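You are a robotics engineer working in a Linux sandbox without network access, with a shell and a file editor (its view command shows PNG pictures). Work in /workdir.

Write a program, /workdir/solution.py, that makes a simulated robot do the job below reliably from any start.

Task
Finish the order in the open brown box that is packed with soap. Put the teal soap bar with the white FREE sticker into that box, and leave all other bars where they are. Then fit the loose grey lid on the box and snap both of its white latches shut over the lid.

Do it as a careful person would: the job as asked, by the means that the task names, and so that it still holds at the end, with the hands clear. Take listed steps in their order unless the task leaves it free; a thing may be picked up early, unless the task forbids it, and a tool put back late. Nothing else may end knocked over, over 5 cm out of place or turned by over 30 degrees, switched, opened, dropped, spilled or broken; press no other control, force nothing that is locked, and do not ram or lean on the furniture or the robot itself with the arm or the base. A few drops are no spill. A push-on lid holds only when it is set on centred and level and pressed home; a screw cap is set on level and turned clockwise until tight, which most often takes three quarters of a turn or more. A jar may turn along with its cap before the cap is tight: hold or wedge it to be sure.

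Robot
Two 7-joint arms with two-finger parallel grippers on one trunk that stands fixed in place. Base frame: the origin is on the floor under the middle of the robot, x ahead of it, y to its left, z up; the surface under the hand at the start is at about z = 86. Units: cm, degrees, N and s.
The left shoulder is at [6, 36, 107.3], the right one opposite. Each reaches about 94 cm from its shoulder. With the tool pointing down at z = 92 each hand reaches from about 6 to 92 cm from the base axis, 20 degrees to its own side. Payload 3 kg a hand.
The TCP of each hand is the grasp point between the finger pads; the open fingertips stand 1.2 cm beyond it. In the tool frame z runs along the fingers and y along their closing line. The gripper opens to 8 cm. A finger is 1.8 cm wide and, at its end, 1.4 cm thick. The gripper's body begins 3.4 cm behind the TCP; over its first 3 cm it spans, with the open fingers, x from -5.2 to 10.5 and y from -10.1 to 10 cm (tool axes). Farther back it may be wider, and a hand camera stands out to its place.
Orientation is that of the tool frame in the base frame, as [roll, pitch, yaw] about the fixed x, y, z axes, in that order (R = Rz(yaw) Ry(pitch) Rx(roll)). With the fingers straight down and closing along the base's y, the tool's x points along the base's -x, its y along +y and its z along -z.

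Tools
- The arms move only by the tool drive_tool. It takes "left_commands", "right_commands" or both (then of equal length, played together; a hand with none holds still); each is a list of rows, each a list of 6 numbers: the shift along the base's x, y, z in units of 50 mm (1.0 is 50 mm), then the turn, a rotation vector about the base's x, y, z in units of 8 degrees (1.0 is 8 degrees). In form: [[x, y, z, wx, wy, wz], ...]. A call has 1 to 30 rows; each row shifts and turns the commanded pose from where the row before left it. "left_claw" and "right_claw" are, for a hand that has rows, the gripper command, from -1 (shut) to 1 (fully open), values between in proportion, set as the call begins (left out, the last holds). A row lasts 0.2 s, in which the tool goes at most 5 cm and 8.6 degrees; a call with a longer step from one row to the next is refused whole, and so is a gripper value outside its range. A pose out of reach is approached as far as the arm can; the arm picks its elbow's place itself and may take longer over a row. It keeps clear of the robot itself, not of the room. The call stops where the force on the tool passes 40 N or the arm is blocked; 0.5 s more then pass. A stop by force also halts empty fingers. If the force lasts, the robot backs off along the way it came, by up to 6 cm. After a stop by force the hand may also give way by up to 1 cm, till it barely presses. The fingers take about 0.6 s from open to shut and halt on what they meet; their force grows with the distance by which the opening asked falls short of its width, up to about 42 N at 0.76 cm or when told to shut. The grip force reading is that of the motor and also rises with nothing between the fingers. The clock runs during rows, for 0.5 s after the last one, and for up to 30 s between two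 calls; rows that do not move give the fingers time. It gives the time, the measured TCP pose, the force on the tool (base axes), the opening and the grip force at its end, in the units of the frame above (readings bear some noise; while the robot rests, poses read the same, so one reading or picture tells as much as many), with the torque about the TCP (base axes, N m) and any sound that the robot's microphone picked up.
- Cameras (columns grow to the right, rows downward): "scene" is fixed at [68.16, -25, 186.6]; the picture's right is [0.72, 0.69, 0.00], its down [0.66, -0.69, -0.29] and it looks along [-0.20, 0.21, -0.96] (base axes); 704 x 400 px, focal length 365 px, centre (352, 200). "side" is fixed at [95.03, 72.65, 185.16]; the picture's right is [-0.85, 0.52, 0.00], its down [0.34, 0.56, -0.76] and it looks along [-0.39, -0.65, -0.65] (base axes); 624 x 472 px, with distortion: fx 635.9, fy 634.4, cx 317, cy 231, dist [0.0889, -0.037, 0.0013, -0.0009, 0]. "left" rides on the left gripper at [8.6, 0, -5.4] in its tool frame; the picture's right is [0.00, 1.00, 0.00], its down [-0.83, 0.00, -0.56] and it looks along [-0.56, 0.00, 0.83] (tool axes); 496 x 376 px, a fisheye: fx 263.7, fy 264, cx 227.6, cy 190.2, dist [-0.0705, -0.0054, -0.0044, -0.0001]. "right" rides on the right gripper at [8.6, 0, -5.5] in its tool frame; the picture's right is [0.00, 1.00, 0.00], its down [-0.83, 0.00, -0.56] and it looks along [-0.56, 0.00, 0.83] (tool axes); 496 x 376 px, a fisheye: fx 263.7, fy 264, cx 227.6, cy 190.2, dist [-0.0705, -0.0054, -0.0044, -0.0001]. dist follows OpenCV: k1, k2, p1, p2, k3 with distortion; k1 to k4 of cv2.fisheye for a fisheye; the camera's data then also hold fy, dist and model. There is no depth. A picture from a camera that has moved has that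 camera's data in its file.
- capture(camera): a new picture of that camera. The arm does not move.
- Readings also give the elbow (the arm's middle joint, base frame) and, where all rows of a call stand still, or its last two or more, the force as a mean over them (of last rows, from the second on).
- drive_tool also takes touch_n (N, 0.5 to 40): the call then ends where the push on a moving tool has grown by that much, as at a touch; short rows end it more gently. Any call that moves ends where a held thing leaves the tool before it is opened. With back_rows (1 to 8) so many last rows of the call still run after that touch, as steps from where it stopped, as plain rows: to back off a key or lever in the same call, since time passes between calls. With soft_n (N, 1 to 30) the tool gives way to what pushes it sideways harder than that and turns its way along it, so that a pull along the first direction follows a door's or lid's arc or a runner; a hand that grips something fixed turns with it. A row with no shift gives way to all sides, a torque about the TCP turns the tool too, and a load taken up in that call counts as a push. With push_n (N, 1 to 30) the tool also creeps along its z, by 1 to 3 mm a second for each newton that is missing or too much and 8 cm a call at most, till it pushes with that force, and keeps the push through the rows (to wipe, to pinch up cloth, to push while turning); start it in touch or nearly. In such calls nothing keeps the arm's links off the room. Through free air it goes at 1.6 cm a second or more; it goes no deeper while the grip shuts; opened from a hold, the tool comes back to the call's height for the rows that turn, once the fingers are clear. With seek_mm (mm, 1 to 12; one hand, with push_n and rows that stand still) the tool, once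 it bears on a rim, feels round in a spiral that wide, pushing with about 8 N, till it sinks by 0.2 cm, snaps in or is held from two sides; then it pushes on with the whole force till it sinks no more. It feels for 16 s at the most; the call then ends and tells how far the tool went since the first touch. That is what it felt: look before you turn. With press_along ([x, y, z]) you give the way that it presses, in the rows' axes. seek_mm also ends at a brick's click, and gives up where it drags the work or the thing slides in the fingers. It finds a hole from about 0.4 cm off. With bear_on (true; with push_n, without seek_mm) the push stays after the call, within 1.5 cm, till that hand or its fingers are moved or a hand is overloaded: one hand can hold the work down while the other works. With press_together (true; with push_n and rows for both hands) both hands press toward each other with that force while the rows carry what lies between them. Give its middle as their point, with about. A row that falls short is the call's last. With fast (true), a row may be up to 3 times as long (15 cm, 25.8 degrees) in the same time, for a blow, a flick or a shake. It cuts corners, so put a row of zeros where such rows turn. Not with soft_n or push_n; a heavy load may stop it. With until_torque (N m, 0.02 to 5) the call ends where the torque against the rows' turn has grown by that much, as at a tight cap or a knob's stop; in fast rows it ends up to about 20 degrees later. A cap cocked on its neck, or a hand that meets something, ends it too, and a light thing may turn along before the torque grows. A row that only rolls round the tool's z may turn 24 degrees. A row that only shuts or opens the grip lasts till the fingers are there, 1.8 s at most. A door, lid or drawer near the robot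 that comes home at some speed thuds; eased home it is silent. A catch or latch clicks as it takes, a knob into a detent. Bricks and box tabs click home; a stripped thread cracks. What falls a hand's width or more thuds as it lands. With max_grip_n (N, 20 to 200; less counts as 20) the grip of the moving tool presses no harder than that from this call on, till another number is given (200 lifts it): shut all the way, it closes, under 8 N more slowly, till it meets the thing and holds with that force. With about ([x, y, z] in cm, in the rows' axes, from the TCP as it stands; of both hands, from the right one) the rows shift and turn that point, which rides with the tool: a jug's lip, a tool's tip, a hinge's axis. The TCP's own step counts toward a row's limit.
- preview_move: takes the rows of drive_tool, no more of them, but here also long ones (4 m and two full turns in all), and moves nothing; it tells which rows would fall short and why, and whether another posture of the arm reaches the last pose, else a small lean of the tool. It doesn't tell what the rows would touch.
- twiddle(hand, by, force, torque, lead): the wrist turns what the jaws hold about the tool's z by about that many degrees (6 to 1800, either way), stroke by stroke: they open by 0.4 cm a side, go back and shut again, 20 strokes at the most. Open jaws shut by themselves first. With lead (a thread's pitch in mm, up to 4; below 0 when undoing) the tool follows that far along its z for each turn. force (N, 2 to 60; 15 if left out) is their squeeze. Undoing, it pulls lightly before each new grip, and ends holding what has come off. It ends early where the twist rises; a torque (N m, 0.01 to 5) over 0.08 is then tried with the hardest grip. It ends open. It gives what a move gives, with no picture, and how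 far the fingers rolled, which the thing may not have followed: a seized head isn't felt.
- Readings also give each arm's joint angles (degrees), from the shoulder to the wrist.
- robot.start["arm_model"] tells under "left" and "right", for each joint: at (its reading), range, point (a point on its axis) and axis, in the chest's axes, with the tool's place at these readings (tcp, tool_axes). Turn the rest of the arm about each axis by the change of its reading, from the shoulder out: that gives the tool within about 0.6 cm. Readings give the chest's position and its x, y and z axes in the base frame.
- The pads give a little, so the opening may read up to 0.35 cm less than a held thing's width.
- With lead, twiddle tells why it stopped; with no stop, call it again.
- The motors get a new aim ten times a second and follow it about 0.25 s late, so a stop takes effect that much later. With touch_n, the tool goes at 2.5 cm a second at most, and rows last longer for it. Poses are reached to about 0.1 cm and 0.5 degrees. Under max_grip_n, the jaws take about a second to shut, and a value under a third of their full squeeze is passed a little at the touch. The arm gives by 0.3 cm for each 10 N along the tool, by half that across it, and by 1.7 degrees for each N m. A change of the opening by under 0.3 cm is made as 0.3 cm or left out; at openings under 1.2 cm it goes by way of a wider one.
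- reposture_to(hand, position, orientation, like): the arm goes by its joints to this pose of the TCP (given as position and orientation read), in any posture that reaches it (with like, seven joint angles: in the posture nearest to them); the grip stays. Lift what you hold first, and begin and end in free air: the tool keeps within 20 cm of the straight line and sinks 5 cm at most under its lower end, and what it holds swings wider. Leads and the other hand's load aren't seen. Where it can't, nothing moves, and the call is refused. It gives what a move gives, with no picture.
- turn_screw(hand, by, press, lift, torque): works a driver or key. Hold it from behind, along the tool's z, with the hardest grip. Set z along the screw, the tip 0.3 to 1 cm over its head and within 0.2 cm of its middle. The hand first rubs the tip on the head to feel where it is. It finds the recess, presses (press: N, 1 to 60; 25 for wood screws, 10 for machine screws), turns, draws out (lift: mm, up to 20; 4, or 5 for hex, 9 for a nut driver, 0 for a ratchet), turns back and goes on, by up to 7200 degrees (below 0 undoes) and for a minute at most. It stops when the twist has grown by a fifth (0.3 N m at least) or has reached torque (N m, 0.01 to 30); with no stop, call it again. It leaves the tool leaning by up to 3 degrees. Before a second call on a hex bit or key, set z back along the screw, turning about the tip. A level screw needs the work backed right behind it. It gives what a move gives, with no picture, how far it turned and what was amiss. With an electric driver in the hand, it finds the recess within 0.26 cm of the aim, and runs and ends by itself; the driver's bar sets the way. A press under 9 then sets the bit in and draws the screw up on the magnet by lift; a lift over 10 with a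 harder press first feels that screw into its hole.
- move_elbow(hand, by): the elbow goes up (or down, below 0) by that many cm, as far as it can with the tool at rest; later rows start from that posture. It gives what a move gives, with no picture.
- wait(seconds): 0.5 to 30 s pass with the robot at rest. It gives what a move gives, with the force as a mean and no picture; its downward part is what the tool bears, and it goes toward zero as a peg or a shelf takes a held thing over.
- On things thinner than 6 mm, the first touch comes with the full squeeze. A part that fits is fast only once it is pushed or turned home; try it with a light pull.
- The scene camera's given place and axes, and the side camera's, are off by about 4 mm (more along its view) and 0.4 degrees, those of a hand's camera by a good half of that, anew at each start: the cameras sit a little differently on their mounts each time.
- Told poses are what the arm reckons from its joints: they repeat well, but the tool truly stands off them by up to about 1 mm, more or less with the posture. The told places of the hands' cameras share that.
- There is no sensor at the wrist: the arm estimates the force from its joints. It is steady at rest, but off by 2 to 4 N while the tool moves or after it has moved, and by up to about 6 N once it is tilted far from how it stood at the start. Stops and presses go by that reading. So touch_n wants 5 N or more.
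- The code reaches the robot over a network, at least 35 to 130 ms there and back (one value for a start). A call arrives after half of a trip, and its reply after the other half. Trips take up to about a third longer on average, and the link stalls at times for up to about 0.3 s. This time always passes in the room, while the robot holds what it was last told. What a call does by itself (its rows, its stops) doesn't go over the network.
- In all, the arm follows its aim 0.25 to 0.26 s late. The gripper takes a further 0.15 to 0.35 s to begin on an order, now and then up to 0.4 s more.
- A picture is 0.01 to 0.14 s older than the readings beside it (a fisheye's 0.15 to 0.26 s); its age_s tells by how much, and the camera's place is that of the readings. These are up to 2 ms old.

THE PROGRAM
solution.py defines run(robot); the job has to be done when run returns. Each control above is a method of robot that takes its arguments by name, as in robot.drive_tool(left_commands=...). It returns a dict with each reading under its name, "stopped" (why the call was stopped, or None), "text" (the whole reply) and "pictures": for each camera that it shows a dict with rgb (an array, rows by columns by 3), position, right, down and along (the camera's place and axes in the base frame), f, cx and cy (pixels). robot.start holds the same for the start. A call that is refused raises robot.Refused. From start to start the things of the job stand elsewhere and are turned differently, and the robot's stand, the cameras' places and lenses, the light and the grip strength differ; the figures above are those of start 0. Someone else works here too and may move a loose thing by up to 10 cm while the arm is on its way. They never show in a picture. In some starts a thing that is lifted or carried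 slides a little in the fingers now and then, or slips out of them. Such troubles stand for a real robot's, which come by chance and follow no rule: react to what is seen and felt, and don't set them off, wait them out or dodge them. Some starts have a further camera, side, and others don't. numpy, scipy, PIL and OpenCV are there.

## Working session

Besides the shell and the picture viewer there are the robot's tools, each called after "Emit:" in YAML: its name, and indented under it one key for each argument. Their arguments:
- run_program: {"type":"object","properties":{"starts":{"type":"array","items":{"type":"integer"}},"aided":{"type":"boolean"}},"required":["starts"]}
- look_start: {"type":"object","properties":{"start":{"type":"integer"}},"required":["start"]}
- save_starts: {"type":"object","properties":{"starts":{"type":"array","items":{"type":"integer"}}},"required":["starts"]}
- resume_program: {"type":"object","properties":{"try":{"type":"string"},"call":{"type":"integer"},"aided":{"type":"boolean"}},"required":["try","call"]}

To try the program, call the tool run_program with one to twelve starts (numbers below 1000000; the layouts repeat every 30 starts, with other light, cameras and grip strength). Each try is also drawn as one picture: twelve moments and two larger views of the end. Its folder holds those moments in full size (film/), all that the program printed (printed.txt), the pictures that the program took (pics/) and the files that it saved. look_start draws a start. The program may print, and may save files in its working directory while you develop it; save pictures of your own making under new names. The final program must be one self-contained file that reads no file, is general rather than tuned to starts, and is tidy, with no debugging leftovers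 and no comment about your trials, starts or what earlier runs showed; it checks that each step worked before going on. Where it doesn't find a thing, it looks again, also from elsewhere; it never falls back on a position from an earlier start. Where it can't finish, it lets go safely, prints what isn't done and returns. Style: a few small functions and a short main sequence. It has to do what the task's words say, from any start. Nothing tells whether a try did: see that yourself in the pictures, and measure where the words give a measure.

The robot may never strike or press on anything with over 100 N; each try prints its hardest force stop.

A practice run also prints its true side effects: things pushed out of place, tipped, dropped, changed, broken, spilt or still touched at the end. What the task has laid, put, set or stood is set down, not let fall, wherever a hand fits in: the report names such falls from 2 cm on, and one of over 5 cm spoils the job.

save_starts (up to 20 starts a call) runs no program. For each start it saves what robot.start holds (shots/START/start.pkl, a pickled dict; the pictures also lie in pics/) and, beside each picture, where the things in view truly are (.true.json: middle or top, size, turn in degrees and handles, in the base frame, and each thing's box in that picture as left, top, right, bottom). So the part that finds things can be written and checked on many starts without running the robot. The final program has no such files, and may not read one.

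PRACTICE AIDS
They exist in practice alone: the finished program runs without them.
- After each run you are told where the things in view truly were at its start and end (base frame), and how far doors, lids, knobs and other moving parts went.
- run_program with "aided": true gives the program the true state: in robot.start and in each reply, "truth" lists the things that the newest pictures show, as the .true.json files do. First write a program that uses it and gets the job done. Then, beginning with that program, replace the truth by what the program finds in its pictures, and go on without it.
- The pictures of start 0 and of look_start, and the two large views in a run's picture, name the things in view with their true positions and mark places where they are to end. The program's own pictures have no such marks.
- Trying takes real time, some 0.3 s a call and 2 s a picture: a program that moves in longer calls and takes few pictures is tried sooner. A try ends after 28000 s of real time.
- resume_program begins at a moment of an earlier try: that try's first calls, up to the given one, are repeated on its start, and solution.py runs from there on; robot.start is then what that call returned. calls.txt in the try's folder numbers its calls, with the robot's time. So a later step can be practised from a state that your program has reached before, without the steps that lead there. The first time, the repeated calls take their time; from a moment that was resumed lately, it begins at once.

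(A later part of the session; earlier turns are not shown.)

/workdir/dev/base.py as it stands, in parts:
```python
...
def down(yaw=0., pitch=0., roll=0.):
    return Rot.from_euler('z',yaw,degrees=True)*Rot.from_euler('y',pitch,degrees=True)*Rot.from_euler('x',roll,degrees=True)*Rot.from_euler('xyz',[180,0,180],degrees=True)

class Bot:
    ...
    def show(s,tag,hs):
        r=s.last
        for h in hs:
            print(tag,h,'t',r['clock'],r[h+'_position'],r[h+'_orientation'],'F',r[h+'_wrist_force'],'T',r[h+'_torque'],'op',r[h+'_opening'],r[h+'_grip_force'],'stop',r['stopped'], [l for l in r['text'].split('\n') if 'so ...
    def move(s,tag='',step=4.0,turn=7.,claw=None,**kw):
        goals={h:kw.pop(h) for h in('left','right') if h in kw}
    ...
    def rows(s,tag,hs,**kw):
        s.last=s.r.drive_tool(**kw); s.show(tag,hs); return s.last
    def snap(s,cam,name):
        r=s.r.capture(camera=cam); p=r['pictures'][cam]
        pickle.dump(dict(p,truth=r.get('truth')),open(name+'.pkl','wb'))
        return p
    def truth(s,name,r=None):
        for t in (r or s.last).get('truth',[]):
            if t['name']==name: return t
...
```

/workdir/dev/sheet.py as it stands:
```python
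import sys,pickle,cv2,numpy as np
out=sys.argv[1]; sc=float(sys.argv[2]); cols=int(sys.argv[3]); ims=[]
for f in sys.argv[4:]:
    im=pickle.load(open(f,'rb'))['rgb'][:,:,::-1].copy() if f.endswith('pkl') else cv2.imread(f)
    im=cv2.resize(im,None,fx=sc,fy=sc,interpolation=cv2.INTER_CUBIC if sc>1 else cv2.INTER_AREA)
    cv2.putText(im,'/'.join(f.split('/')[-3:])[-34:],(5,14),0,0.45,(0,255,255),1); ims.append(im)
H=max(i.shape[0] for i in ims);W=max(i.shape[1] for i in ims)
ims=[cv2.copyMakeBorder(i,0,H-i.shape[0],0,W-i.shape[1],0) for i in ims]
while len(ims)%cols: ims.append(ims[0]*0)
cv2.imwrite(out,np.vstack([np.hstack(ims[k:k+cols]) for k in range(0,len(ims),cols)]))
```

View /workdir/view/a.jpg

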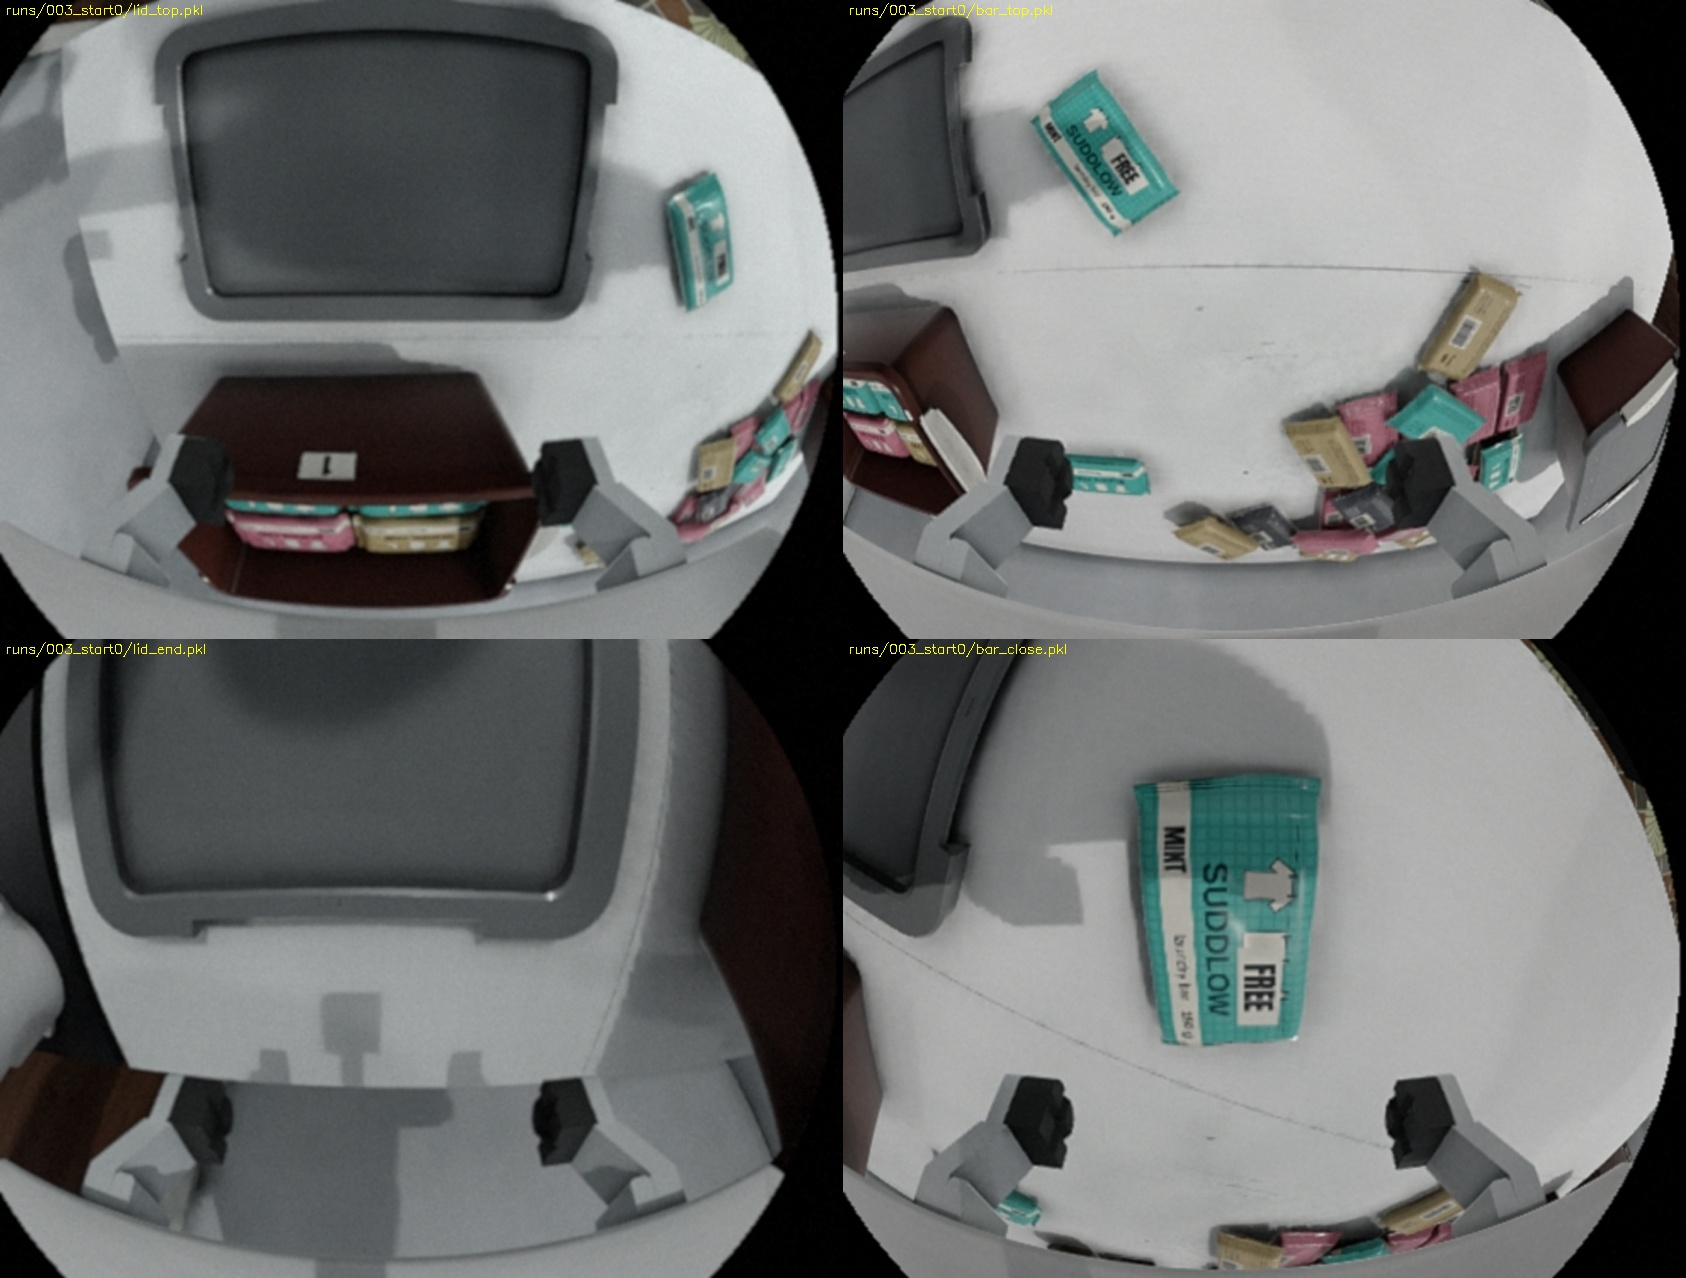

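View /workdir/view/b.jpg

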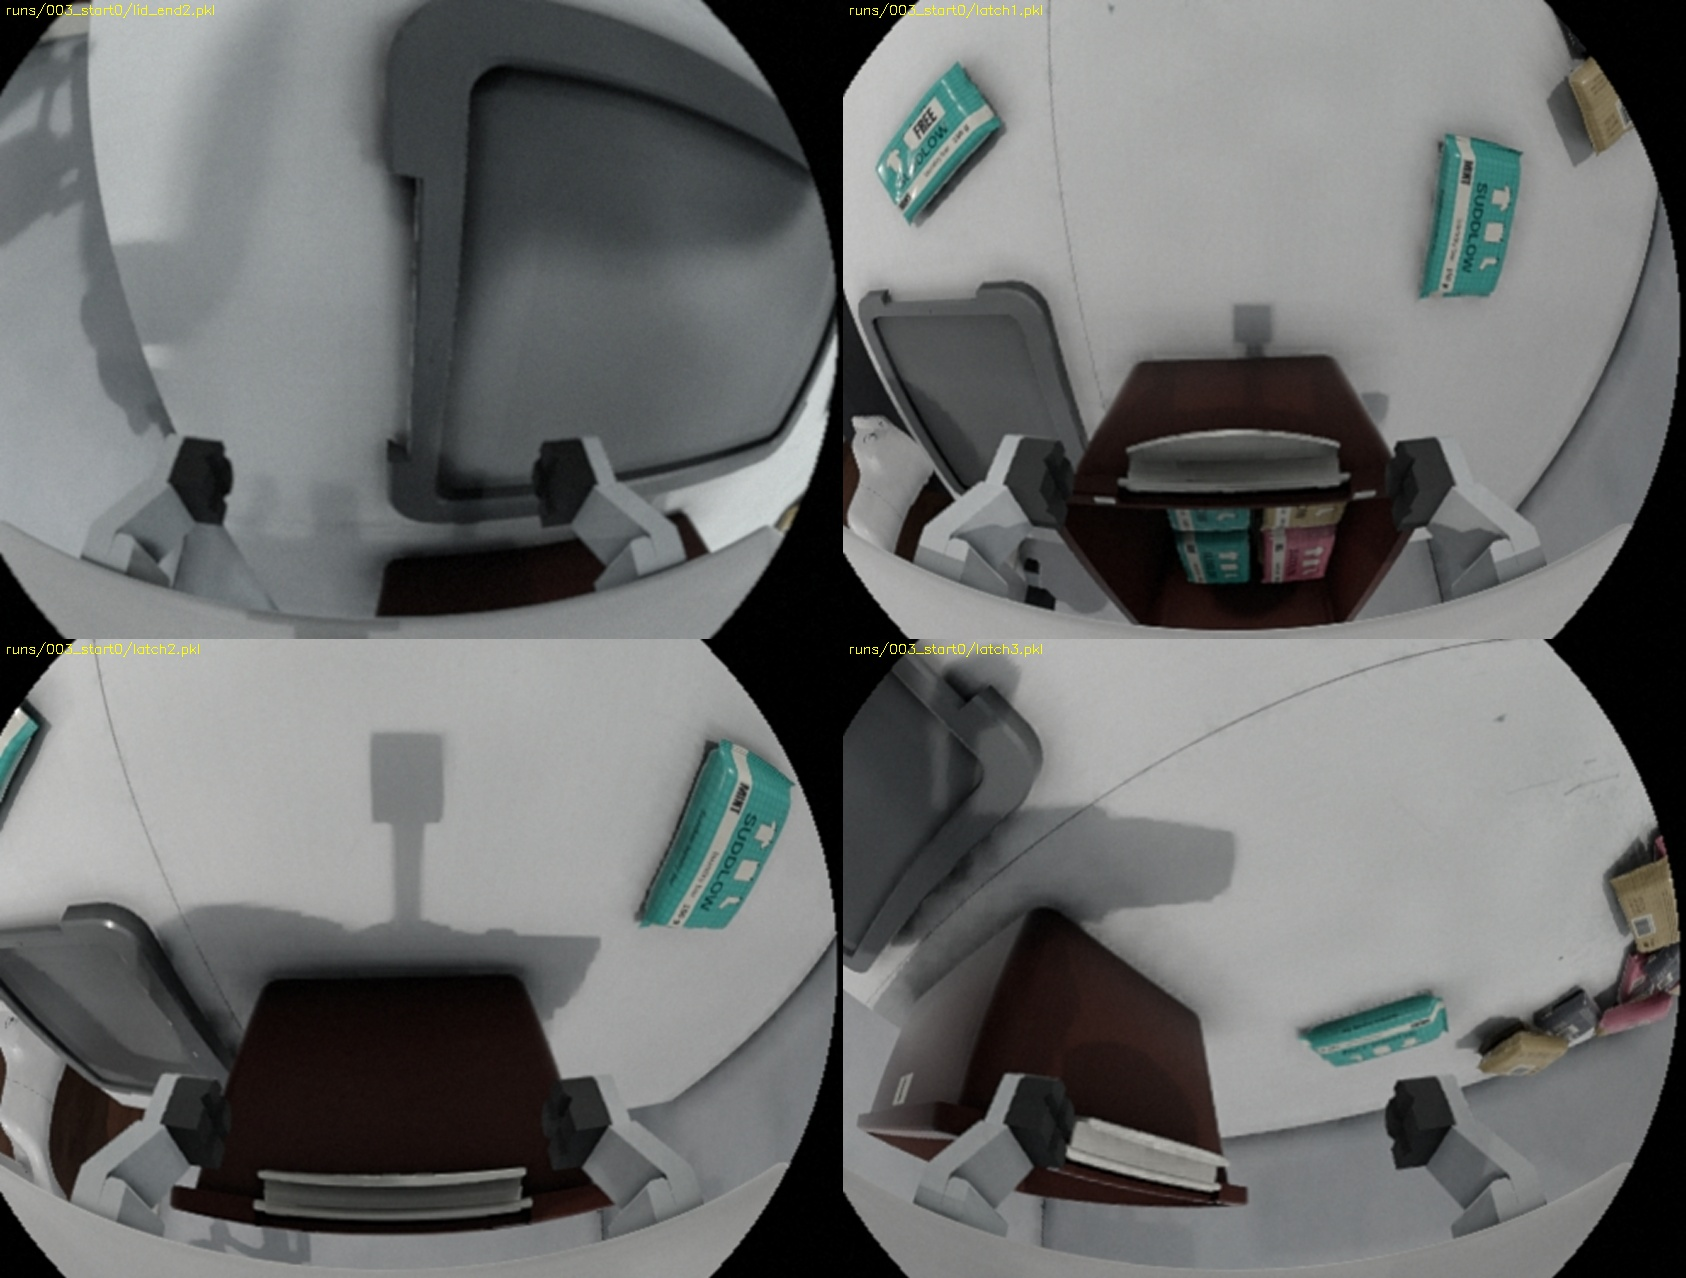

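```bash
cd /workdir; cat > dev/geo.py <<'E'
import numpy as np, cv2, pickle
def project(p, X):
    d=np.asarray(X,float)-p['position']
    x,y,z=d@p['right'],d@p['down'],d@p['along']
    k=p.get('dist')
    if p.get('model')=='fisheye':
        r=np.hypot(x,y)+1e-9; t=np.arctan2(r,z)
        s=t*(1+k[0]*t**2+k[1]*t**4+k[2]*t**6+k[3]*t**8)/r
        u,v=x*s,y*s; bad=t>1.2
    else:
        zz=np.maximum(z,1e-3); u,v=x/zz,y/zz; bad=z<1
        if k is not None:
            r2=u*u+v*v; s=1+k[0]*r2+k[1]*r2**2+k[4]*r2**3
            u,v=u*s+2*k[2]*u*v+k[3]*(r2+2*u*u), v*s+k[2]*(r2+2*v*v)+2*k[3]*u*v; bad|=r2>1.2
    U=np.stack([p['cx']+p['f']*u,p['cy']+p.get('fy',p['f'])*v],-1)
    U[bad]=-1000
    return U
def ray(p,uv):
    uv=np.asarray(uv,float).reshape(-1,1,2)
    K=np.array([[p['f'],0,p['cx']],[0,p.get('fy',p['f']),p['cy']],[0,0,1.]])
    if p.get('model')=='fisheye': n=cv2.fisheye.undistortPoints(uv,K,np.array(p['dist']))
    else: n=cv2.undistortPoints(uv,K,p.get('dist'))
    n=n.reshape(-1,2)
    return n[:,:1]*p['right']+n[:,1:]*p['down']+p['along']
def onplane(p,uv,z):
    d=ray(p,uv); return p['position']+d*((z-p['position'][2])/d[:,2:])
def ortho(p,z,x0,x1,y0,y1,res=0.05,grid=True):
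    xs=np.arange(x0,x1,res); ys=np.arange(y0,y1,res)
    X,Y=np.meshgrid(xs,ys,indexing='ij')
    U=project(p,np.stack([X,Y,np.full_like(X,z)],-1)).astype(np.float32)
    im=cv2.remap(p['rgb'][:,:,::-1].copy(),U[...,0],U[...,1],cv2.INTER_CUBIC)
    if grid:
        for x in range(int(np.ceil(x0)),int(x1)+1):
            r=int(round((x-x0)/res)); cv2.line(im,(0,r),(14 if x%5==0 else 6,r),(0,255,255))
            if x%5==0: cv2.putText(im,str(x),(16,r+4),0,0.4,(0,255,255))
        for y in range(int(np.ceil(y0)),int(y1)+1):
            c=int(round((y-y0)/res)); cv2.line(im,(c,0),(c,14 if y%5==0 else 6),(0,255,255))
            if y%5==0: cv2.putText(im,str(y),(c-8,26),0,0.4,(0,255,255))
    return im
def L(f): return pickle.load(open(f,'rb'))
E
python3 - <<'E'
import sys; sys.path.insert(0,'dev')
from geo import *
R='runs/003_start0/'
a=ortho(L(R+'lid_top.pkl'),87.4,30,58,-28,8)
b=ortho(L(R+'lid_end.pkl'),87.4,30,58,-28,8)
c=ortho(L(R+'lid_end2.pkl'),87.4,30,58,-28,8)
d=ortho(L(R+'bar_close.pkl'),87.4,30,58,-8,28)
im=np.vstack([np.hstack([a,b]),np.hstack([c,d])])
cv2.imwrite('view/a.jpg',np.clip(im*1.5,0,255).astype(np.uint8))
E
```

```text
(no output)
```

View /workdir/view/a.jpg

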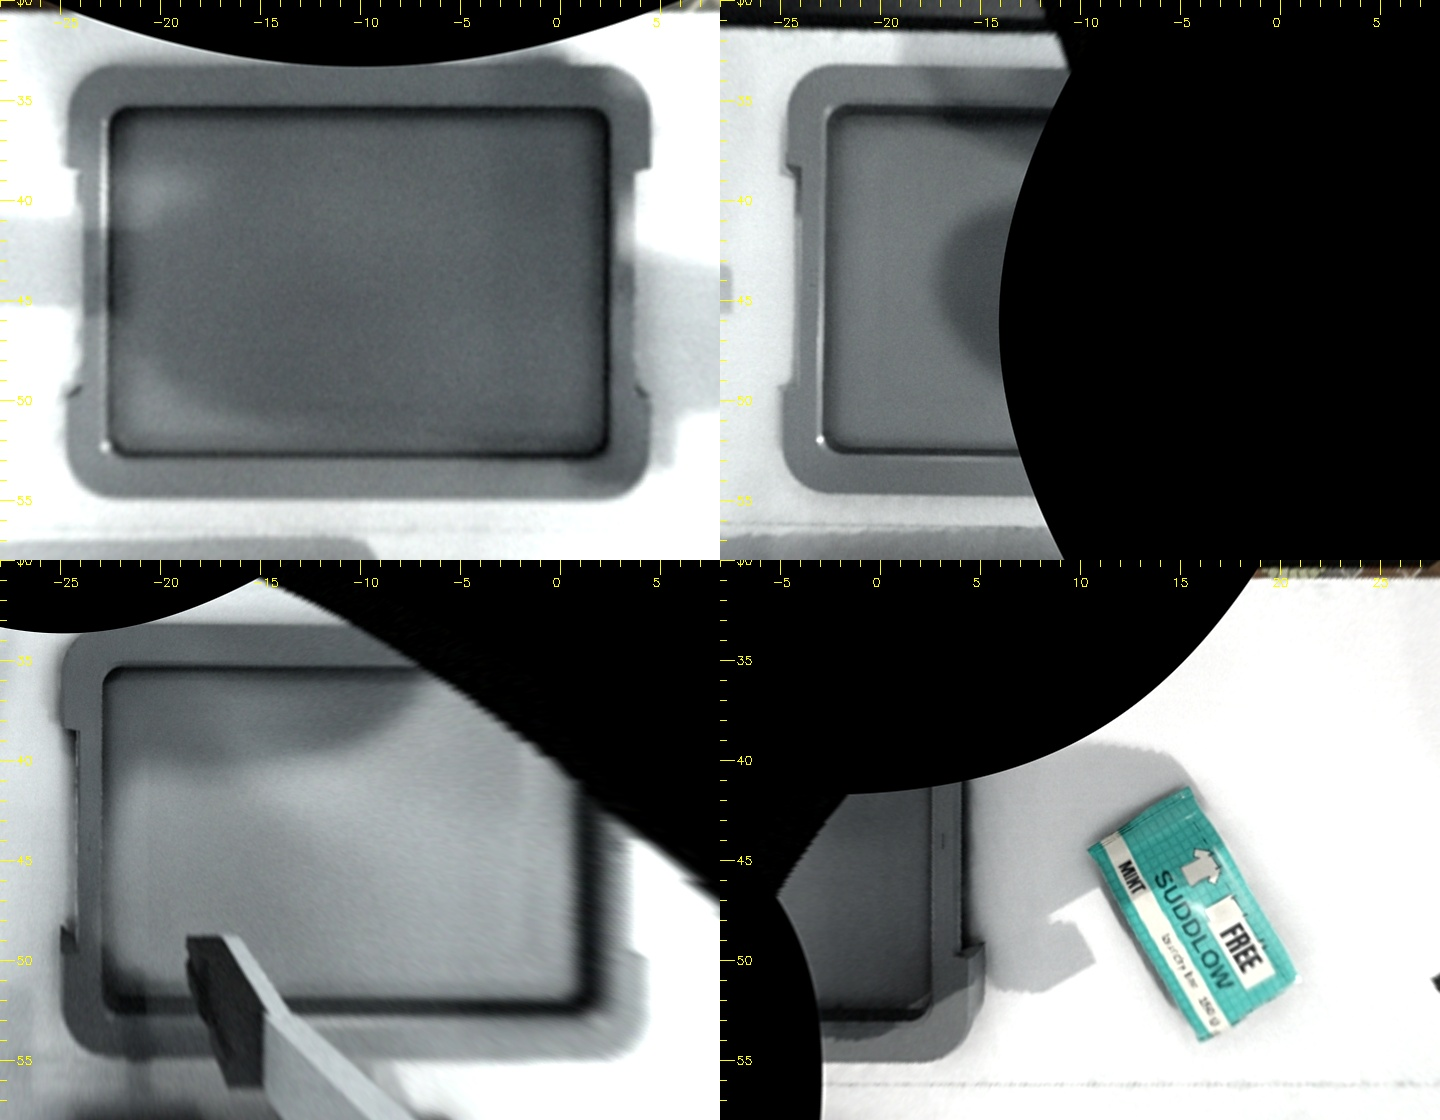

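```bash
cd /workdir; python3 - <<'E'
import sys; sys.path.insert(0,'dev')
from geo import *
ims=[]
for i in (1,7,21,29):
    s=L(f'shots/{i}/start.pkl'); p=s['pictures']['scene']
    a=ortho(p,0,-20,140,-90,10,res=0.3,grid=False)
    for y in range(-90,10,10):
        c=int((y+90)/0.3); cv2.line(a,(c,0),(c,600),(0,255,255)); cv2.putText(a,str(y),(c,12),0,0.35,(0,255,255))
    for x in range(-20,140,20):
        c=int((x+20)/0.3); cv2.putText(a,str(x),(0,c),0,0.35,(0,255,255))
    ims.append(a)
cv2.imwrite('view/a.jpg',np.clip(np.hstack(ims)*1.6,0,255).astype(np.uint8))
E
cat > dev/e2.py <<'E'
def run(robot):
    b=Bot(robot)
    bar=b.truth('stickered soap bar'); box=b.truth('storage box')
    c=np.array(bar['centre']); yaw=(bar['yaw']+90)%180-90
    b.move('over',left=(c+[0,0,9],down(yaw)),right=([40,-28,120],down(0)))
    b.move('dn',left=(c+[0,0,0.8],down(yaw)))
    b.rows('shut',['left'],left_commands=[[0]*6],left_claw=-1)
    b.snap('left','held0')
    b.move('up',left=([c[0],c[1],106],None))
    b.snap('left','held')
    B=np.array(box['centre']); 
    b.move('tobox',left=([B[0]+1,B[1]+1,105],down(box['yaw']+90)))
    b.snap('left','overbox')
    b.move('in',left=([B[0]+1,B[1]+1,98],down(box['yaw']+90)))
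    b.move('touch',left=([B[0]+1,B[1]+1,95],down(box['yaw']+90)),touch_n=6,step=0.3)
    b.snap('side','side1')
    b.rows('open',['left'],left_commands=[[0]*6],left_claw=1)
    b.move('up',left=([B[0]+1,B[1]+1,110],None))
    b.snap('left','placed'); print(robot.capture(camera='left')['truth'][:2])
    b.move('away',left=([55,30,115],down(0)))
    b.move('probe',right=([44,-10,92],down(90)),claw=-1)
    b.move('probe recess',right=([44,-10,86],down(90)),touch_n=6,step=0.2)
    b.move('probe',right=([44,-10,92],down(90)))
    b.move('probe',right=([34.2,-10,92],down(90)))
    b.move('probe rim',right=([34.2,-10,86],down(90)),touch_n=6,step=0.2)
    b.move('probe',right=([34.2,-10,92],down(90)))
    b.move('probe',right=([40,10,92],down(90)))
    b.move('probe table',right=([40,10,86],down(90)),touch_n=6,step=0.2)
    b.move('probe',right=([40,10,93],down(90)))
    b.move('over rim',right=([34.1,-10,93],down(90)),claw=0)
    b.snap('right','overrim')
E
cat dev/base.py dev/e2.py > solution.py
```

```text
(no output)
```

Emit:
run_program:
  starts: [0]
  aided: true

```text
start 0: the program ran to its end; ended at 44 s after 27 calls; force stops 1, the hardest at 40 N; side effects: none; picture: runs/004_start0/film.png
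truly, at the start (base frame, cm): stickered soap bar middle [47.8, 16.0, 87.0], turned 30.0 degrees; storage box middle [68.7, -13.3, 93.0], turned -88.0 degrees; left box-one latch middle [68.1, 1.6, 98.2], turned to 170.0 degrees (shut 0.0, open 170.0); right box-one latch middle [69.2, -28.1, 98.2], turned to 170.0 degrees (shut 0.0, open 170.0); soap bar middle [66.6, -18.9, 93.6], turned -87.0 degrees; soap bar middle [66.0, -19.1, 91.5], turned -88.0 degrees; soap bar middle [73.8, -18.7, 93.7], turned -86.0 degrees; soap bar middle [65.6, -19.2, 89.4], turned -88.0 degrees; soap bar middle [73.5, -18.9, 91.6], turned -87.0 degrees; soap bar middle [66.2, -7.4, 93.6], turned -88.0 degrees; soap bar middle [65.2, -19.2, 87.3], turned -88.0 degrees; soap bar middle [73.1, -19.0, 89.5], turned -87.0 degrees; soap bar middle [73.4, -7.0, 93.7], turned -89.0 degrees; soap bar middle [65.5, -7.5, 91.5], turned -88.0 degrees; soap bar middle [78.1, 35.4, 88.4], turned -150.0 degrees; soap bar middle [72.6, -18.9, 87.4], turned -86.0 degrees
truly, at the end (base frame, cm): 
truly, parts that move: left box-one latch turns from 0 (shut) to 170 (open) degrees: 170 at the start, 170 to 170 on the way, 170 at the end; right box-one latch turns from 0 (shut) to 170 (open) degrees: 170 at the start, 170 to 170 on the way, 170 at the end
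d; the commanded pose now lies on the row's line, as far along as the tool got []
open left t 14.0 [69.75, -12.36, 95.92] [179.9, -0.2, -177.9] F [1.4, 0.1, 0.7] T [0.04, 0.19, 0.11] op 8.0 0.1 stop None []
up left t 14.8 [69.66, -12.26, 97.01] [179.9, -0.1, -177.9] F [1.7, 0.2, 1.0] T [0.04, 0.15, 0.09] op 8.0 0.1 stop None []
[{'name': 'stickered soap bar', 'centre': [48.0, 12.4, 87.0], 'size': [11.5, 6.1, 2.1], 'yaw': 25.0, 'tilt': 0, 'foot_top_z': [86.0, 88.1]}, {'name': 'storage box', 'centre': [68.7, -13.3, 93.0], 'size': [28.7, 21.1, 14.0], 'yaw': -88.0, 'tilt': 0, 'foot_top_z': [86.0, 100.0]}]
away left t 18.3 [54.9, 29.92, 114.93] [-179.9, 0.4, 179.9] F [2.1, -0.7, -0.5] T [0.1, 0.12, 0.09] op 8.0 0.0 stop None []
probe right t 21.4 [43.87, -9.9, 92.04] [-179.7, 0.0, -89.8] F [0.5, -0.1, -0.2] T [0.16, 0.02, -0.15] op 0.0 20.8 stop None []
probe recess right t 26.7 [43.91, -9.98, 87.85] [180.0, 0.1, -90.1] F [1.3, 0.1, -0.4] T [0.17, 0.18, -0.14] op 0.0 21.5 stop stopped in row 24 (right hand): the force on the tool changed by as much as was asked; the commanded pose now lies on the row's line, as far along as the tool got []
probe right t 27.7 [44.06, -9.96, 92.03] [180.0, 0.1, -90.1] F [0.0, 1.0, -1.1] T [0.04, -0.1, -0.22] op 0.0 21.1 stop None []
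probe right t 28.9 [34.2, -10.02, 91.98] [180.0, -0.2, -90.2] F [2.1, 0.3, -1.0] T [0.21, 0.14, -0.06] op 0.0 20.9 stop None []
probe rim right t 33.3 [34.21, -9.98, 88.66] [179.8, -0.2, -90.1] F [0.6, -1.0, 0.4] T [0.21, 0.06, -0.12] op 0.0 21.1 stop stopped in row 19 (right hand): the force on the tool changed by as much as was asked; the commanded pose now lies on the row's line, as far along as the tool got []
probe right t 34.0 [34.17, -10.07, 91.95] [-179.8, 0.2, -89.6] F [1.0, 0.4, -0.8] T [0.07, 0.1, -0.24] op 0.0 21.3 stop None []
probe right t 35.8 [39.95, 10.09, 92.02] [179.6, 0.0, -90.3] F [1.1, -0.7, 0.3] T [0.16, 0.09, -0.12] op 0.0 21.3 stop None []
probe table right t 41.6 [39.94, 10.11, 87.28] [180.0, -0.2, -90.2] F [0.9, 0.3, 0.4] T [0.09, 0.13, 0.01] op 0.0 21.0 stop stopped in row 27 (right hand): the force on the tool changed by as much as was asked; the commanded pose now lies on the row's line, as far along as the tool got []
probe right t 42.6 [40.06, 9.93, 92.96] [-179.6, 0.2, -89.7] F [1.5, -0.1, -0.3] T [0.07, 0.15, -0.12] op 0.0 21.3 stop None []
over rim right t 44.4 [34.12, -9.94, 92.95] [179.7, 0.5, -90.3] F [1.7, 1.1, -0.4] T [-0.01, 0.2, -0.07] op 4.0 0.0 stop None []
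```

View /workdir/view/a.jpg

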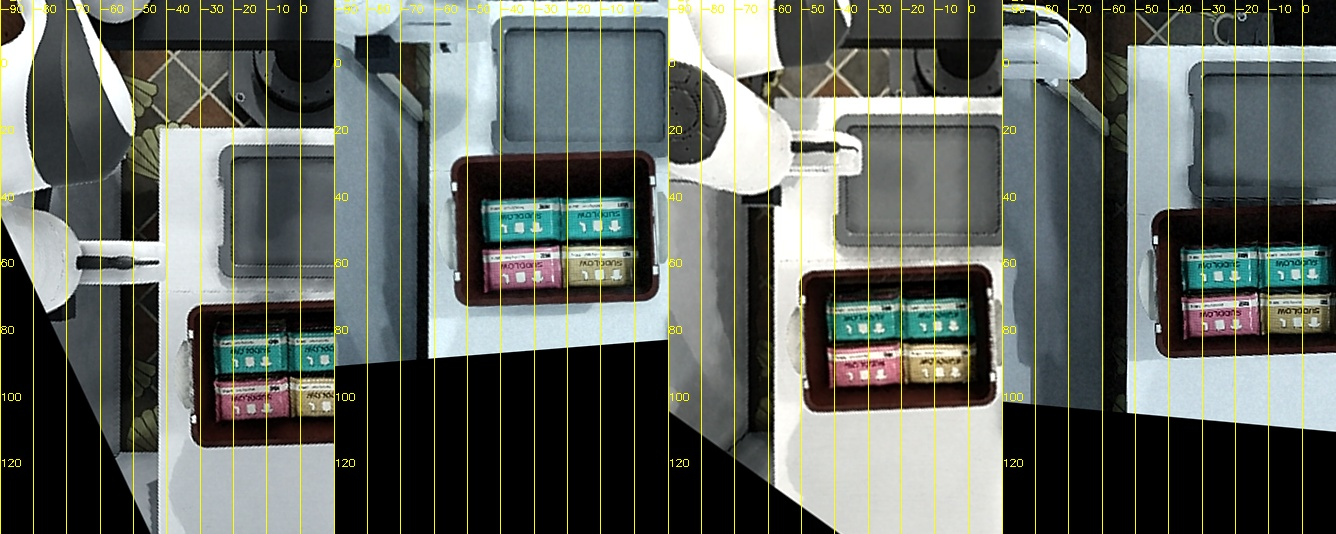

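```bash
cd /workdir; R=runs/004_start0; head -12 $R/printed.txt | cut -c1-420; cat $R/calls.txt | head -12 | cut -c1-200; python3 dev/sheet.py view/a.jpg 1 2 $R/held0.pkl $R/held.pkl $R/overbox.pkl $R/side1.pkl;  python3 -c "
import pickle
for n in ['held0','held','overbox']: print(pickle.load(open('$R/'+n+'.pkl','rb'))['truth'][0])"
```

```text
over left t 2.2 [47.73, 16.0, 95.94] [-179.8, 0.0, -149.7] F [2.2, 0.6, 0.1] T [0.01, 0.24, -0.01] op 8.0 0.2 stop None []
over right t 2.2 [40.05, -28.0, 120.01] [179.9, 0.2, 180.0] F [1.2, 0.5, -0.3] T [0.22, 0.08, 0.02] op 8.0 0.1 stop None []
dn left t 3.4 [48.25, 15.81, 89.17] [-177.9, 0.3, -150.4] F [-0.6, 1.0, 27.2] T [-1.16, -0.39, -0.01] op 8.0 0.0 stop None []
shut left t 4.4 [48.26, 15.65, 89.23] [-177.4, 0.3, -150.2] F [1.1, -0.1, 1.6] T [0.0, 0.08, 0.07] op 4.48 0.0 stop stopped in row 1 (left hand): the force on the tool passed its limit at 40 N (the readings are from after the stop); the commanded pose is now the measured one []
up left t 6.0 [47.85, 16.03, 105.95] [-177.7, 0.3, -150.3] F [1.1, -1.0, -0.5] T [0.06, 0.24, -0.05] op 4.48 0.1 stop None []
tobox left t 9.0 [68.74, -11.09, 104.94] [-179.5, 0.3, -176.9] F [1.2, -0.3, 0.2] T [0.1, 0.11, 0.08] op 4.48 0.1 stop None []
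in left t 10.2 [69.56, -12.17, 98.05] [179.9, -0.1, -177.9] F [1.3, 0.1, -0.1] T [0.07, 0.11, 0.06] op 4.48 0.1 stop None []
touch left t 12.8 [69.75, -12.37, 95.91] [179.9, -0.2, -177.9] F [1.4, 0.0, 2.6] T [0.05, 0.18, 0.06] op 4.48 0.0 stop stopped in row 10 (left hand): the force on the tool changed by as much as was asked; the commanded pose now lies on the row's line, as far along as the tool got []
open left t 14.0 [69.75, -12.36, 95.92] [179.9, -0.2, -177.9] F [1.4, 0.1, 0.7] T [0.04, 0.19, 0.11] op 8.0 0.1 stop None []
up left t 14.8 [69.66, -12.26, 97.01] [179.9, -0.1, -177.9] F [1.7, 0.2, 1.0] T [0.04, 0.15, 0.09] op 8.0 0.1 stop None []
[{'name': 'stickered soap bar', 'centre': [48.0, 12.4, 87.0], 'size': [11.5, 6.1, 2.1], 'yaw': 25.0, 'tilt': 0, 'foot_top_z': [86.0, 88.1]}, {'name': 'storage box', 'centre': [68.7, -13.3, 93.0], 'size': [28.7, 21.1, 14.0], 'yaw': -88.0, 'tilt': 0, 'foot_top_z': [86.0, 100.0]}]
away left t 18.3 [54.9, 29.92, 114.93] [-179.9, 0.4, 179.9] F [2.1, -0.7, -0.5] T [0.1, 0.12, 0.09] op 8.0 0.0 stop None []
1 2.2 s drive_tool
2 3.4 s drive_tool
3 4.4 s drive_tool
4 4.5 s capture
5 6.0 s drive_tool
6 6.1 s capture
7 9.0 s drive_tool
8 9.1 s capture
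9 10.2 s drive_tool
10 12.8 s drive_tool
11 12.8 s capture
12 14.0 s drive_toolTraceback (most recent call last):
  File "<string>", line 3, in <module>
    for n in ['held0','held','overbox']: print(pickle.load(open('runs/004_start0/'+n+'.pkl','rb'))['truth'][0])
                                               ~~~~~~~~~~~~~~~~~~~~~~~~~~~~~~~~~~~~~~~~~~~~~~~~~~~~~~~~~~~~^^^
IndexError: list index out of range
```

View /workdir/view/a.jpg

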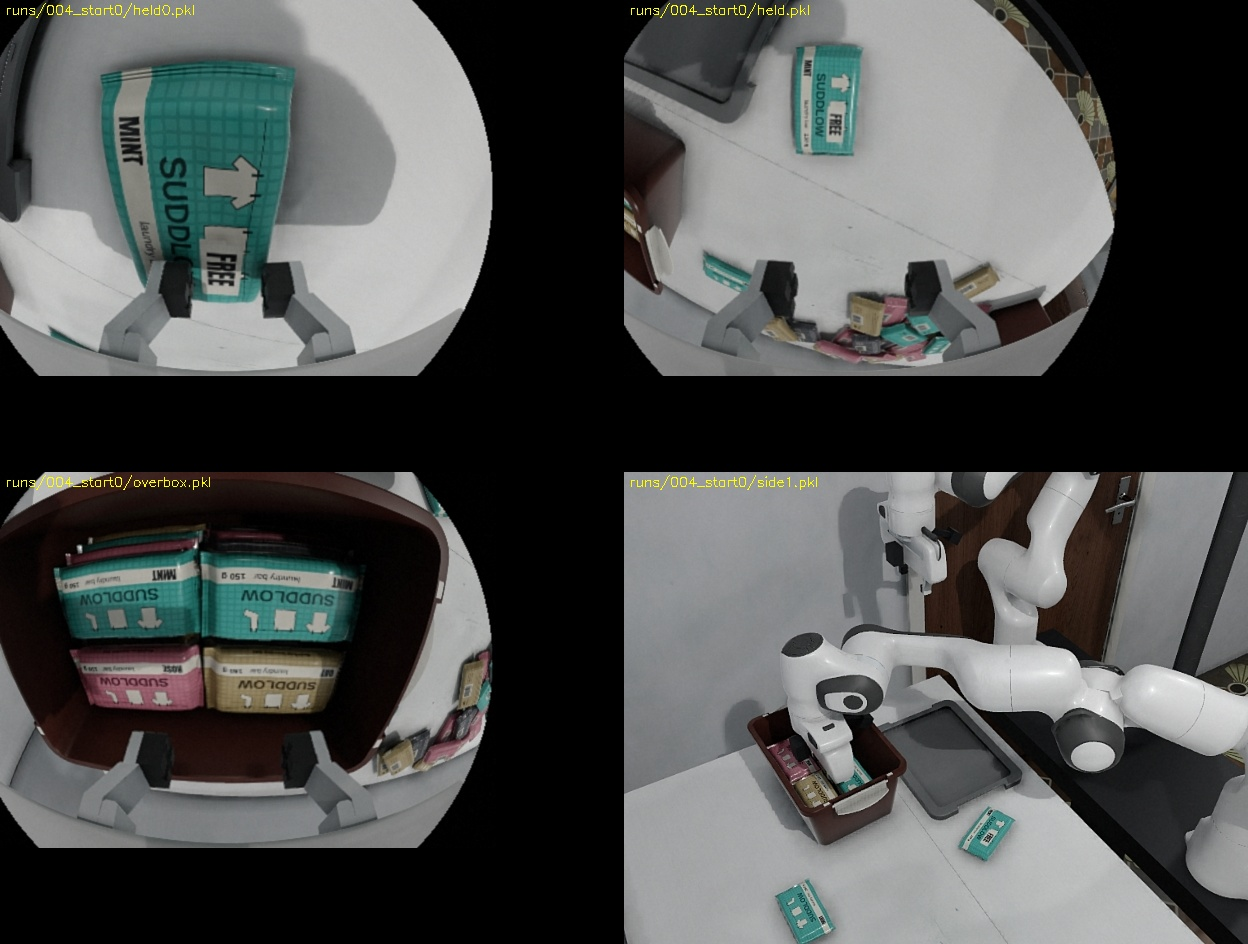

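```bash
cd /workdir; python3 - <<'E'
s=open('dev/base.py').read()
s=s.replace("""'stop',r['stopped'], [l for l in r['text'].split('\\n') if 'sound' in l or 'heard' in l])""","""'stop',(r['stopped'] or '')[:70], [l for l in r['text'].split('\\n') if not l.startswith(('left','right','clock','chest','stopped'))])""")
open('dev/base.py','w').write(s)
E
cat > dev/e3.py <<'E'
def run(robot):
    b=Bot(robot)
    b.move('over rim',right=([34.1,-10,90],down(90)),claw=0)
    b.move('dn',right=([34.1,-10,87.95],down(90)),step=1)
    b.snap('right','pre')
    b.rows('shut',['right'],right_commands=[[0]*6],right_claw=-1)
    b.snap('right','shut')
    b.move('up',right=([34.1,-10,92],down(90)),step=1)
    b.snap('right','lift'); b.snap('side','side1')
    b.move('up',right=([34.1,-10,105],down(90)),step=2)
    print(robot.wait(seconds=1)['text'])
    B=np.array([68.7,-13.3,0]); R=down(92)
    g=B+Rot.from_euler('z',2,degrees=True).apply([-9.9,0,0])
    b.move('carry',right=(g+[0,0,105],R),step=2)
    b.snap('right','overbox'); b.snap('side','side2')
    b.move('dn',right=(g+[0,0,102.5],R),step=1)
    b.snap('right','overbox2'); b.snap('side','side3')
    b.move('touch',right=(g+[0,0,100],R),step=0.2,touch_n=6)
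    b.snap('right','on'); b.snap('side','side4')
    b.rows('open',['right'],right_commands=[[0]*6],right_claw=0)
    b.move('up',right=(g+[0,0,110],R),step=2)
    b.snap('right','off'); b.snap('side','side5')
    for n in ['side1','side2','side3','side4','side5']:
        print(n,[t for t in pickle.load(open(n+'.pkl','rb'))['truth'] if 'lid' in t['name']])
E
cat dev/base.py dev/e3.py > solution.py
```

```text
(no output)
```

Emit:
resume_program:
  try: "004_start0"
  call: 27
  aided: true

```text
start 0: the program ran to its end; ended at 62 s after 23 calls; force stops 1, the hardest at 40 N; side effects: none; picture: runs/005_start0/film.png
truly, at the start (base frame, cm): stickered soap bar middle [47.8, 16.0, 87.0], turned 30.0 degrees; storage box middle [68.7, -13.3, 93.0], turned -88.0 degrees; left box-one latch middle [68.1, 1.6, 98.2], turned to 170.0 degrees (shut 0.0, open 170.0); right box-one latch middle [69.2, -28.1, 98.2], turned to 170.0 degrees (shut 0.0, open 170.0); soap bar middle [66.6, -18.9, 93.6], turned -87.0 degrees; soap bar middle [66.0, -19.1, 91.5], turned -88.0 degrees; soap bar middle [73.8, -18.7, 93.7], turned -86.0 degrees; soap bar middle [65.6, -19.2, 89.4], turned -88.0 degrees; soap bar middle [73.5, -18.9, 91.6], turned -87.0 degrees; soap bar middle [66.2, -7.4, 93.6], turned -88.0 degrees; soap bar middle [65.2, -19.2, 87.3], turned -88.0 degrees; soap bar middle [73.1, -19.0, 89.5], turned -87.0 degrees; soap bar middle [73.4, -7.0, 93.7], turned -89.0 degrees; soap bar middle [65.5, -7.5, 91.5], turned -88.0 degrees; soap bar middle [78.1, 35.4, 88.4], turned -150.0 degrees; soap bar middle [72.6, -18.9, 87.4], turned -86.0 degrees
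truly, at the end (base frame, cm): stickered soap bar middle [48.0, 12.4, 87.0], turned 25.0 degrees; storage box middle [67.6, -8.9, 93.0], turned -87.0 degrees; left box-one latch middle [66.9, 6.0, 98.2], turned to 170.0 degrees (shut 0.0, open 170.0); right box-one latch middle [68.3, -23.7, 98.2], turned to 170.0 degrees (shut 0.0, open 170.0); box lid middle [69.3, -13.2, 100.7], turned -88.0 degrees; soap bar middle [65.4, -15.5, 93.6], turned -90.0 degrees; soap bar middle [65.0, -14.8, 91.5], turned -87.0 degrees; soap bar middle [65.2, -3.4, 93.6], turned -87.0 degrees; soap bar middle [64.6, -14.9, 89.4], turned -88.0 degrees; soap bar middle [72.8, -14.6, 93.6], turned -86.0 degrees; soap bar middle [64.5, -3.3, 91.5], turned -87.0 degrees; soap bar middle [72.4, -14.7, 91.5], turned -87.0 degrees; soap bar middle [64.2, -14.8, 87.3], turned -87.0 degrees; soap bar middle [64.1, -3.4, 89.4], turned -87.0 degrees; soap bar middle [72.3, -2.9, 93.6], turned -88.0 degrees; soap bar middle [71.9, -3.0, 91.5], turned -88.0 degrees
truly, parts that move: left box-one latch turns from 0 (shut) to 170 (open) degrees: 170 at the start, 170 to 170 on the way, 170 at the end; right box-one latch turns from 0 (shut) to 170 (open) degrees: 170 at the start, 170 to 170 on the way, 170 at the end
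0.16, 0.14, -0.24] op 2.16 42.5 stop  ['stops so far: 1, the hardest at 40 N']
up right t 51.3 [34.12, -10.06, 105.02] [179.9, -0.1, -89.9] F [0.6, 1.0, -1.0] T [-0.09, 0.13, -0.26] op 2.16 42.2 stop  ['stops so far: 1, the hardest at 40 N']
clock: 52.8
left_position: [54.93, 29.96, 114.99]
left_orientation: [180.0, 0.3, 180.0]
left_wrist_force: [0.6, 0.0, 0.5]
left_mean force: [0.66, -0.01, 0.49]
left_torque: [0.2, 0.16, 0.07]
left_opening: 8.0
left_grip_force: 0.1
left_joint angles: [16.9, -12.5, -9.0, 120.7, -2.1, 71.3, 8.8]
left_elbow: [7.5, 36.9, 139.91]
right_position: [34.12, -10.05, 104.99]
right_orientation: [-180.0, 0.0, -89.9]
right_wrist_force: [0.5, 0.9, -0.7]
right_mean force: [0.55, 0.9, -0.78]
right_torque: [-0.08, 0.13, -0.26]
right_opening: 2.16
right_grip_force: 41.5
right_joint angles: [30.8, -28.4, 11.4, 149.8, 6.3, 58.3, -52.6]
right_elbow: [-1.61, -38.6, 138.92]
chest position: [0.01, 0.0, 107.29]
chest axes: [[1.0, 0.0, 0.0], [0.0, 1.0, 0.0], [0.0, 0.0, 1.0]]
stops so far: 1, the hardest at 40 N
carry right t 56.1 [58.81, -13.68, 104.95] [-179.9, 0.2, -88.2] F [0.8, 0.9, -0.9] T [-0.01, 0.12, -0.15] op 2.16 42.0 stop  ['stops so far: 1, the hardest at 40 N']
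dn right t 57.4 [58.84, -13.58, 102.46] [-179.7, -0.2, -87.7] F [0.9, 0.9, -0.6] T [-0.04, 0.01, -0.06] op 2.16 41.7 stop  ['stops so far: 1, the hardest at 40 N']
touch right t 59.4 [58.8, -13.61, 101.91] [-179.9, -0.1, -87.7] F [1.8, 0.4, -0.1] T [0.06, 0.22, -0.03] op 2.16 41.6 stop stopped in row 6 (right hand): the force on the tool changed by as muc ['stops so far: 1, the hardest at 40 N']
open right t 60.6 [58.81, -13.61, 101.93] [-179.9, -0.1, -87.7] F [1.9, 0.4, 0.5] T [0.03, 0.11, -0.01] op 3.96 0.2 stop  ['stops so far: 1, the hardest at 40 N']
up right t 62.2 [58.8, -13.67, 109.99] [-179.9, -0.1, -88.1] F [1.1, 0.5, -0.3] T [0.07, 0.03, -0.24] op 3.96 0.1 stop  ['stops so far: 1, the hardest at 40 N']
side1 []
side2 [{'name': 'box lid', 'centre': [68.8, -13.3, 103.8], 'size': [29.8, 22.2, 1.4], 'yaw': -88.0, 'tilt': 0, 'foot_top_z': [103.0, 104.6]}]
side3 [{'name': 'box lid', 'centre': [68.9, -13.1, 101.3], 'size': [29.8, 22.2, 1.4], 'yaw': -88.0, 'tilt': 0, 'foot_top_z': [100.5, 102.1]}]
side4 [{'name': 'box lid', 'centre': [68.8, -13.1, 100.7], 'size': [29.8, 22.2, 1.4], 'yaw': -88.0, 'tilt': 0, 'foot_top_z': [100.0, 101.5]}]
side5 [{'name': 'box lid', 'centre': [69.3, -13.2, 100.7], 'size': [29.8, 22.2, 1.4], 'yaw': -88.0, 'tilt': 1, 'foot_top_z': [99.6, 101.7]}]
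```

```bash
cd /workdir; R=runs/005_start0; head -4 $R/printed.txt | cut -c1-200; python3 dev/sheet.py view/a.jpg 1 3 $R/pre.pkl $R/shut.pkl $R/lift.pkl $R/overbox.pkl $R/on.pkl $R/off.pkl $R/side1.pkl $R/side3.pkl $R/side5.pkl
```

```text
over rim right t 45.2 [34.02, -9.96, 90.1] [-180.0, -0.1, -89.7] F [1.9, -0.1, 0.1] T [0.12, 0.14, 0.02] op 4.0 0.1 stop  ['stops so far: 1, the hardest at 40 N']
dn right t 46.4 [34.17, -10.08, 87.98] [179.9, -0.2, -90.2] F [1.1, 0.1, 0.4] T [0.07, 0.09, -0.13] op 4.0 0.1 stop  ['stops so far: 1, the hardest at 40 N']
shut right t 47.6 [34.17, -10.08, 87.93] [179.9, -0.2, -90.3] F [1.1, 0.0, 0.5] T [0.1, 0.17, -0.12] op 2.16 42.3 stop  ['stops so far: 1, the hardest at 40 N']
up right t 49.2 [34.09, -9.95, 91.96] [-180.0, -0.1, -89.9] F [0.0, 0.0, -2.9] T [0.16, 0.14, -0.24] op 2.16 42.5 stop  ['stops so far: 1, the hardest at 40 N']
```

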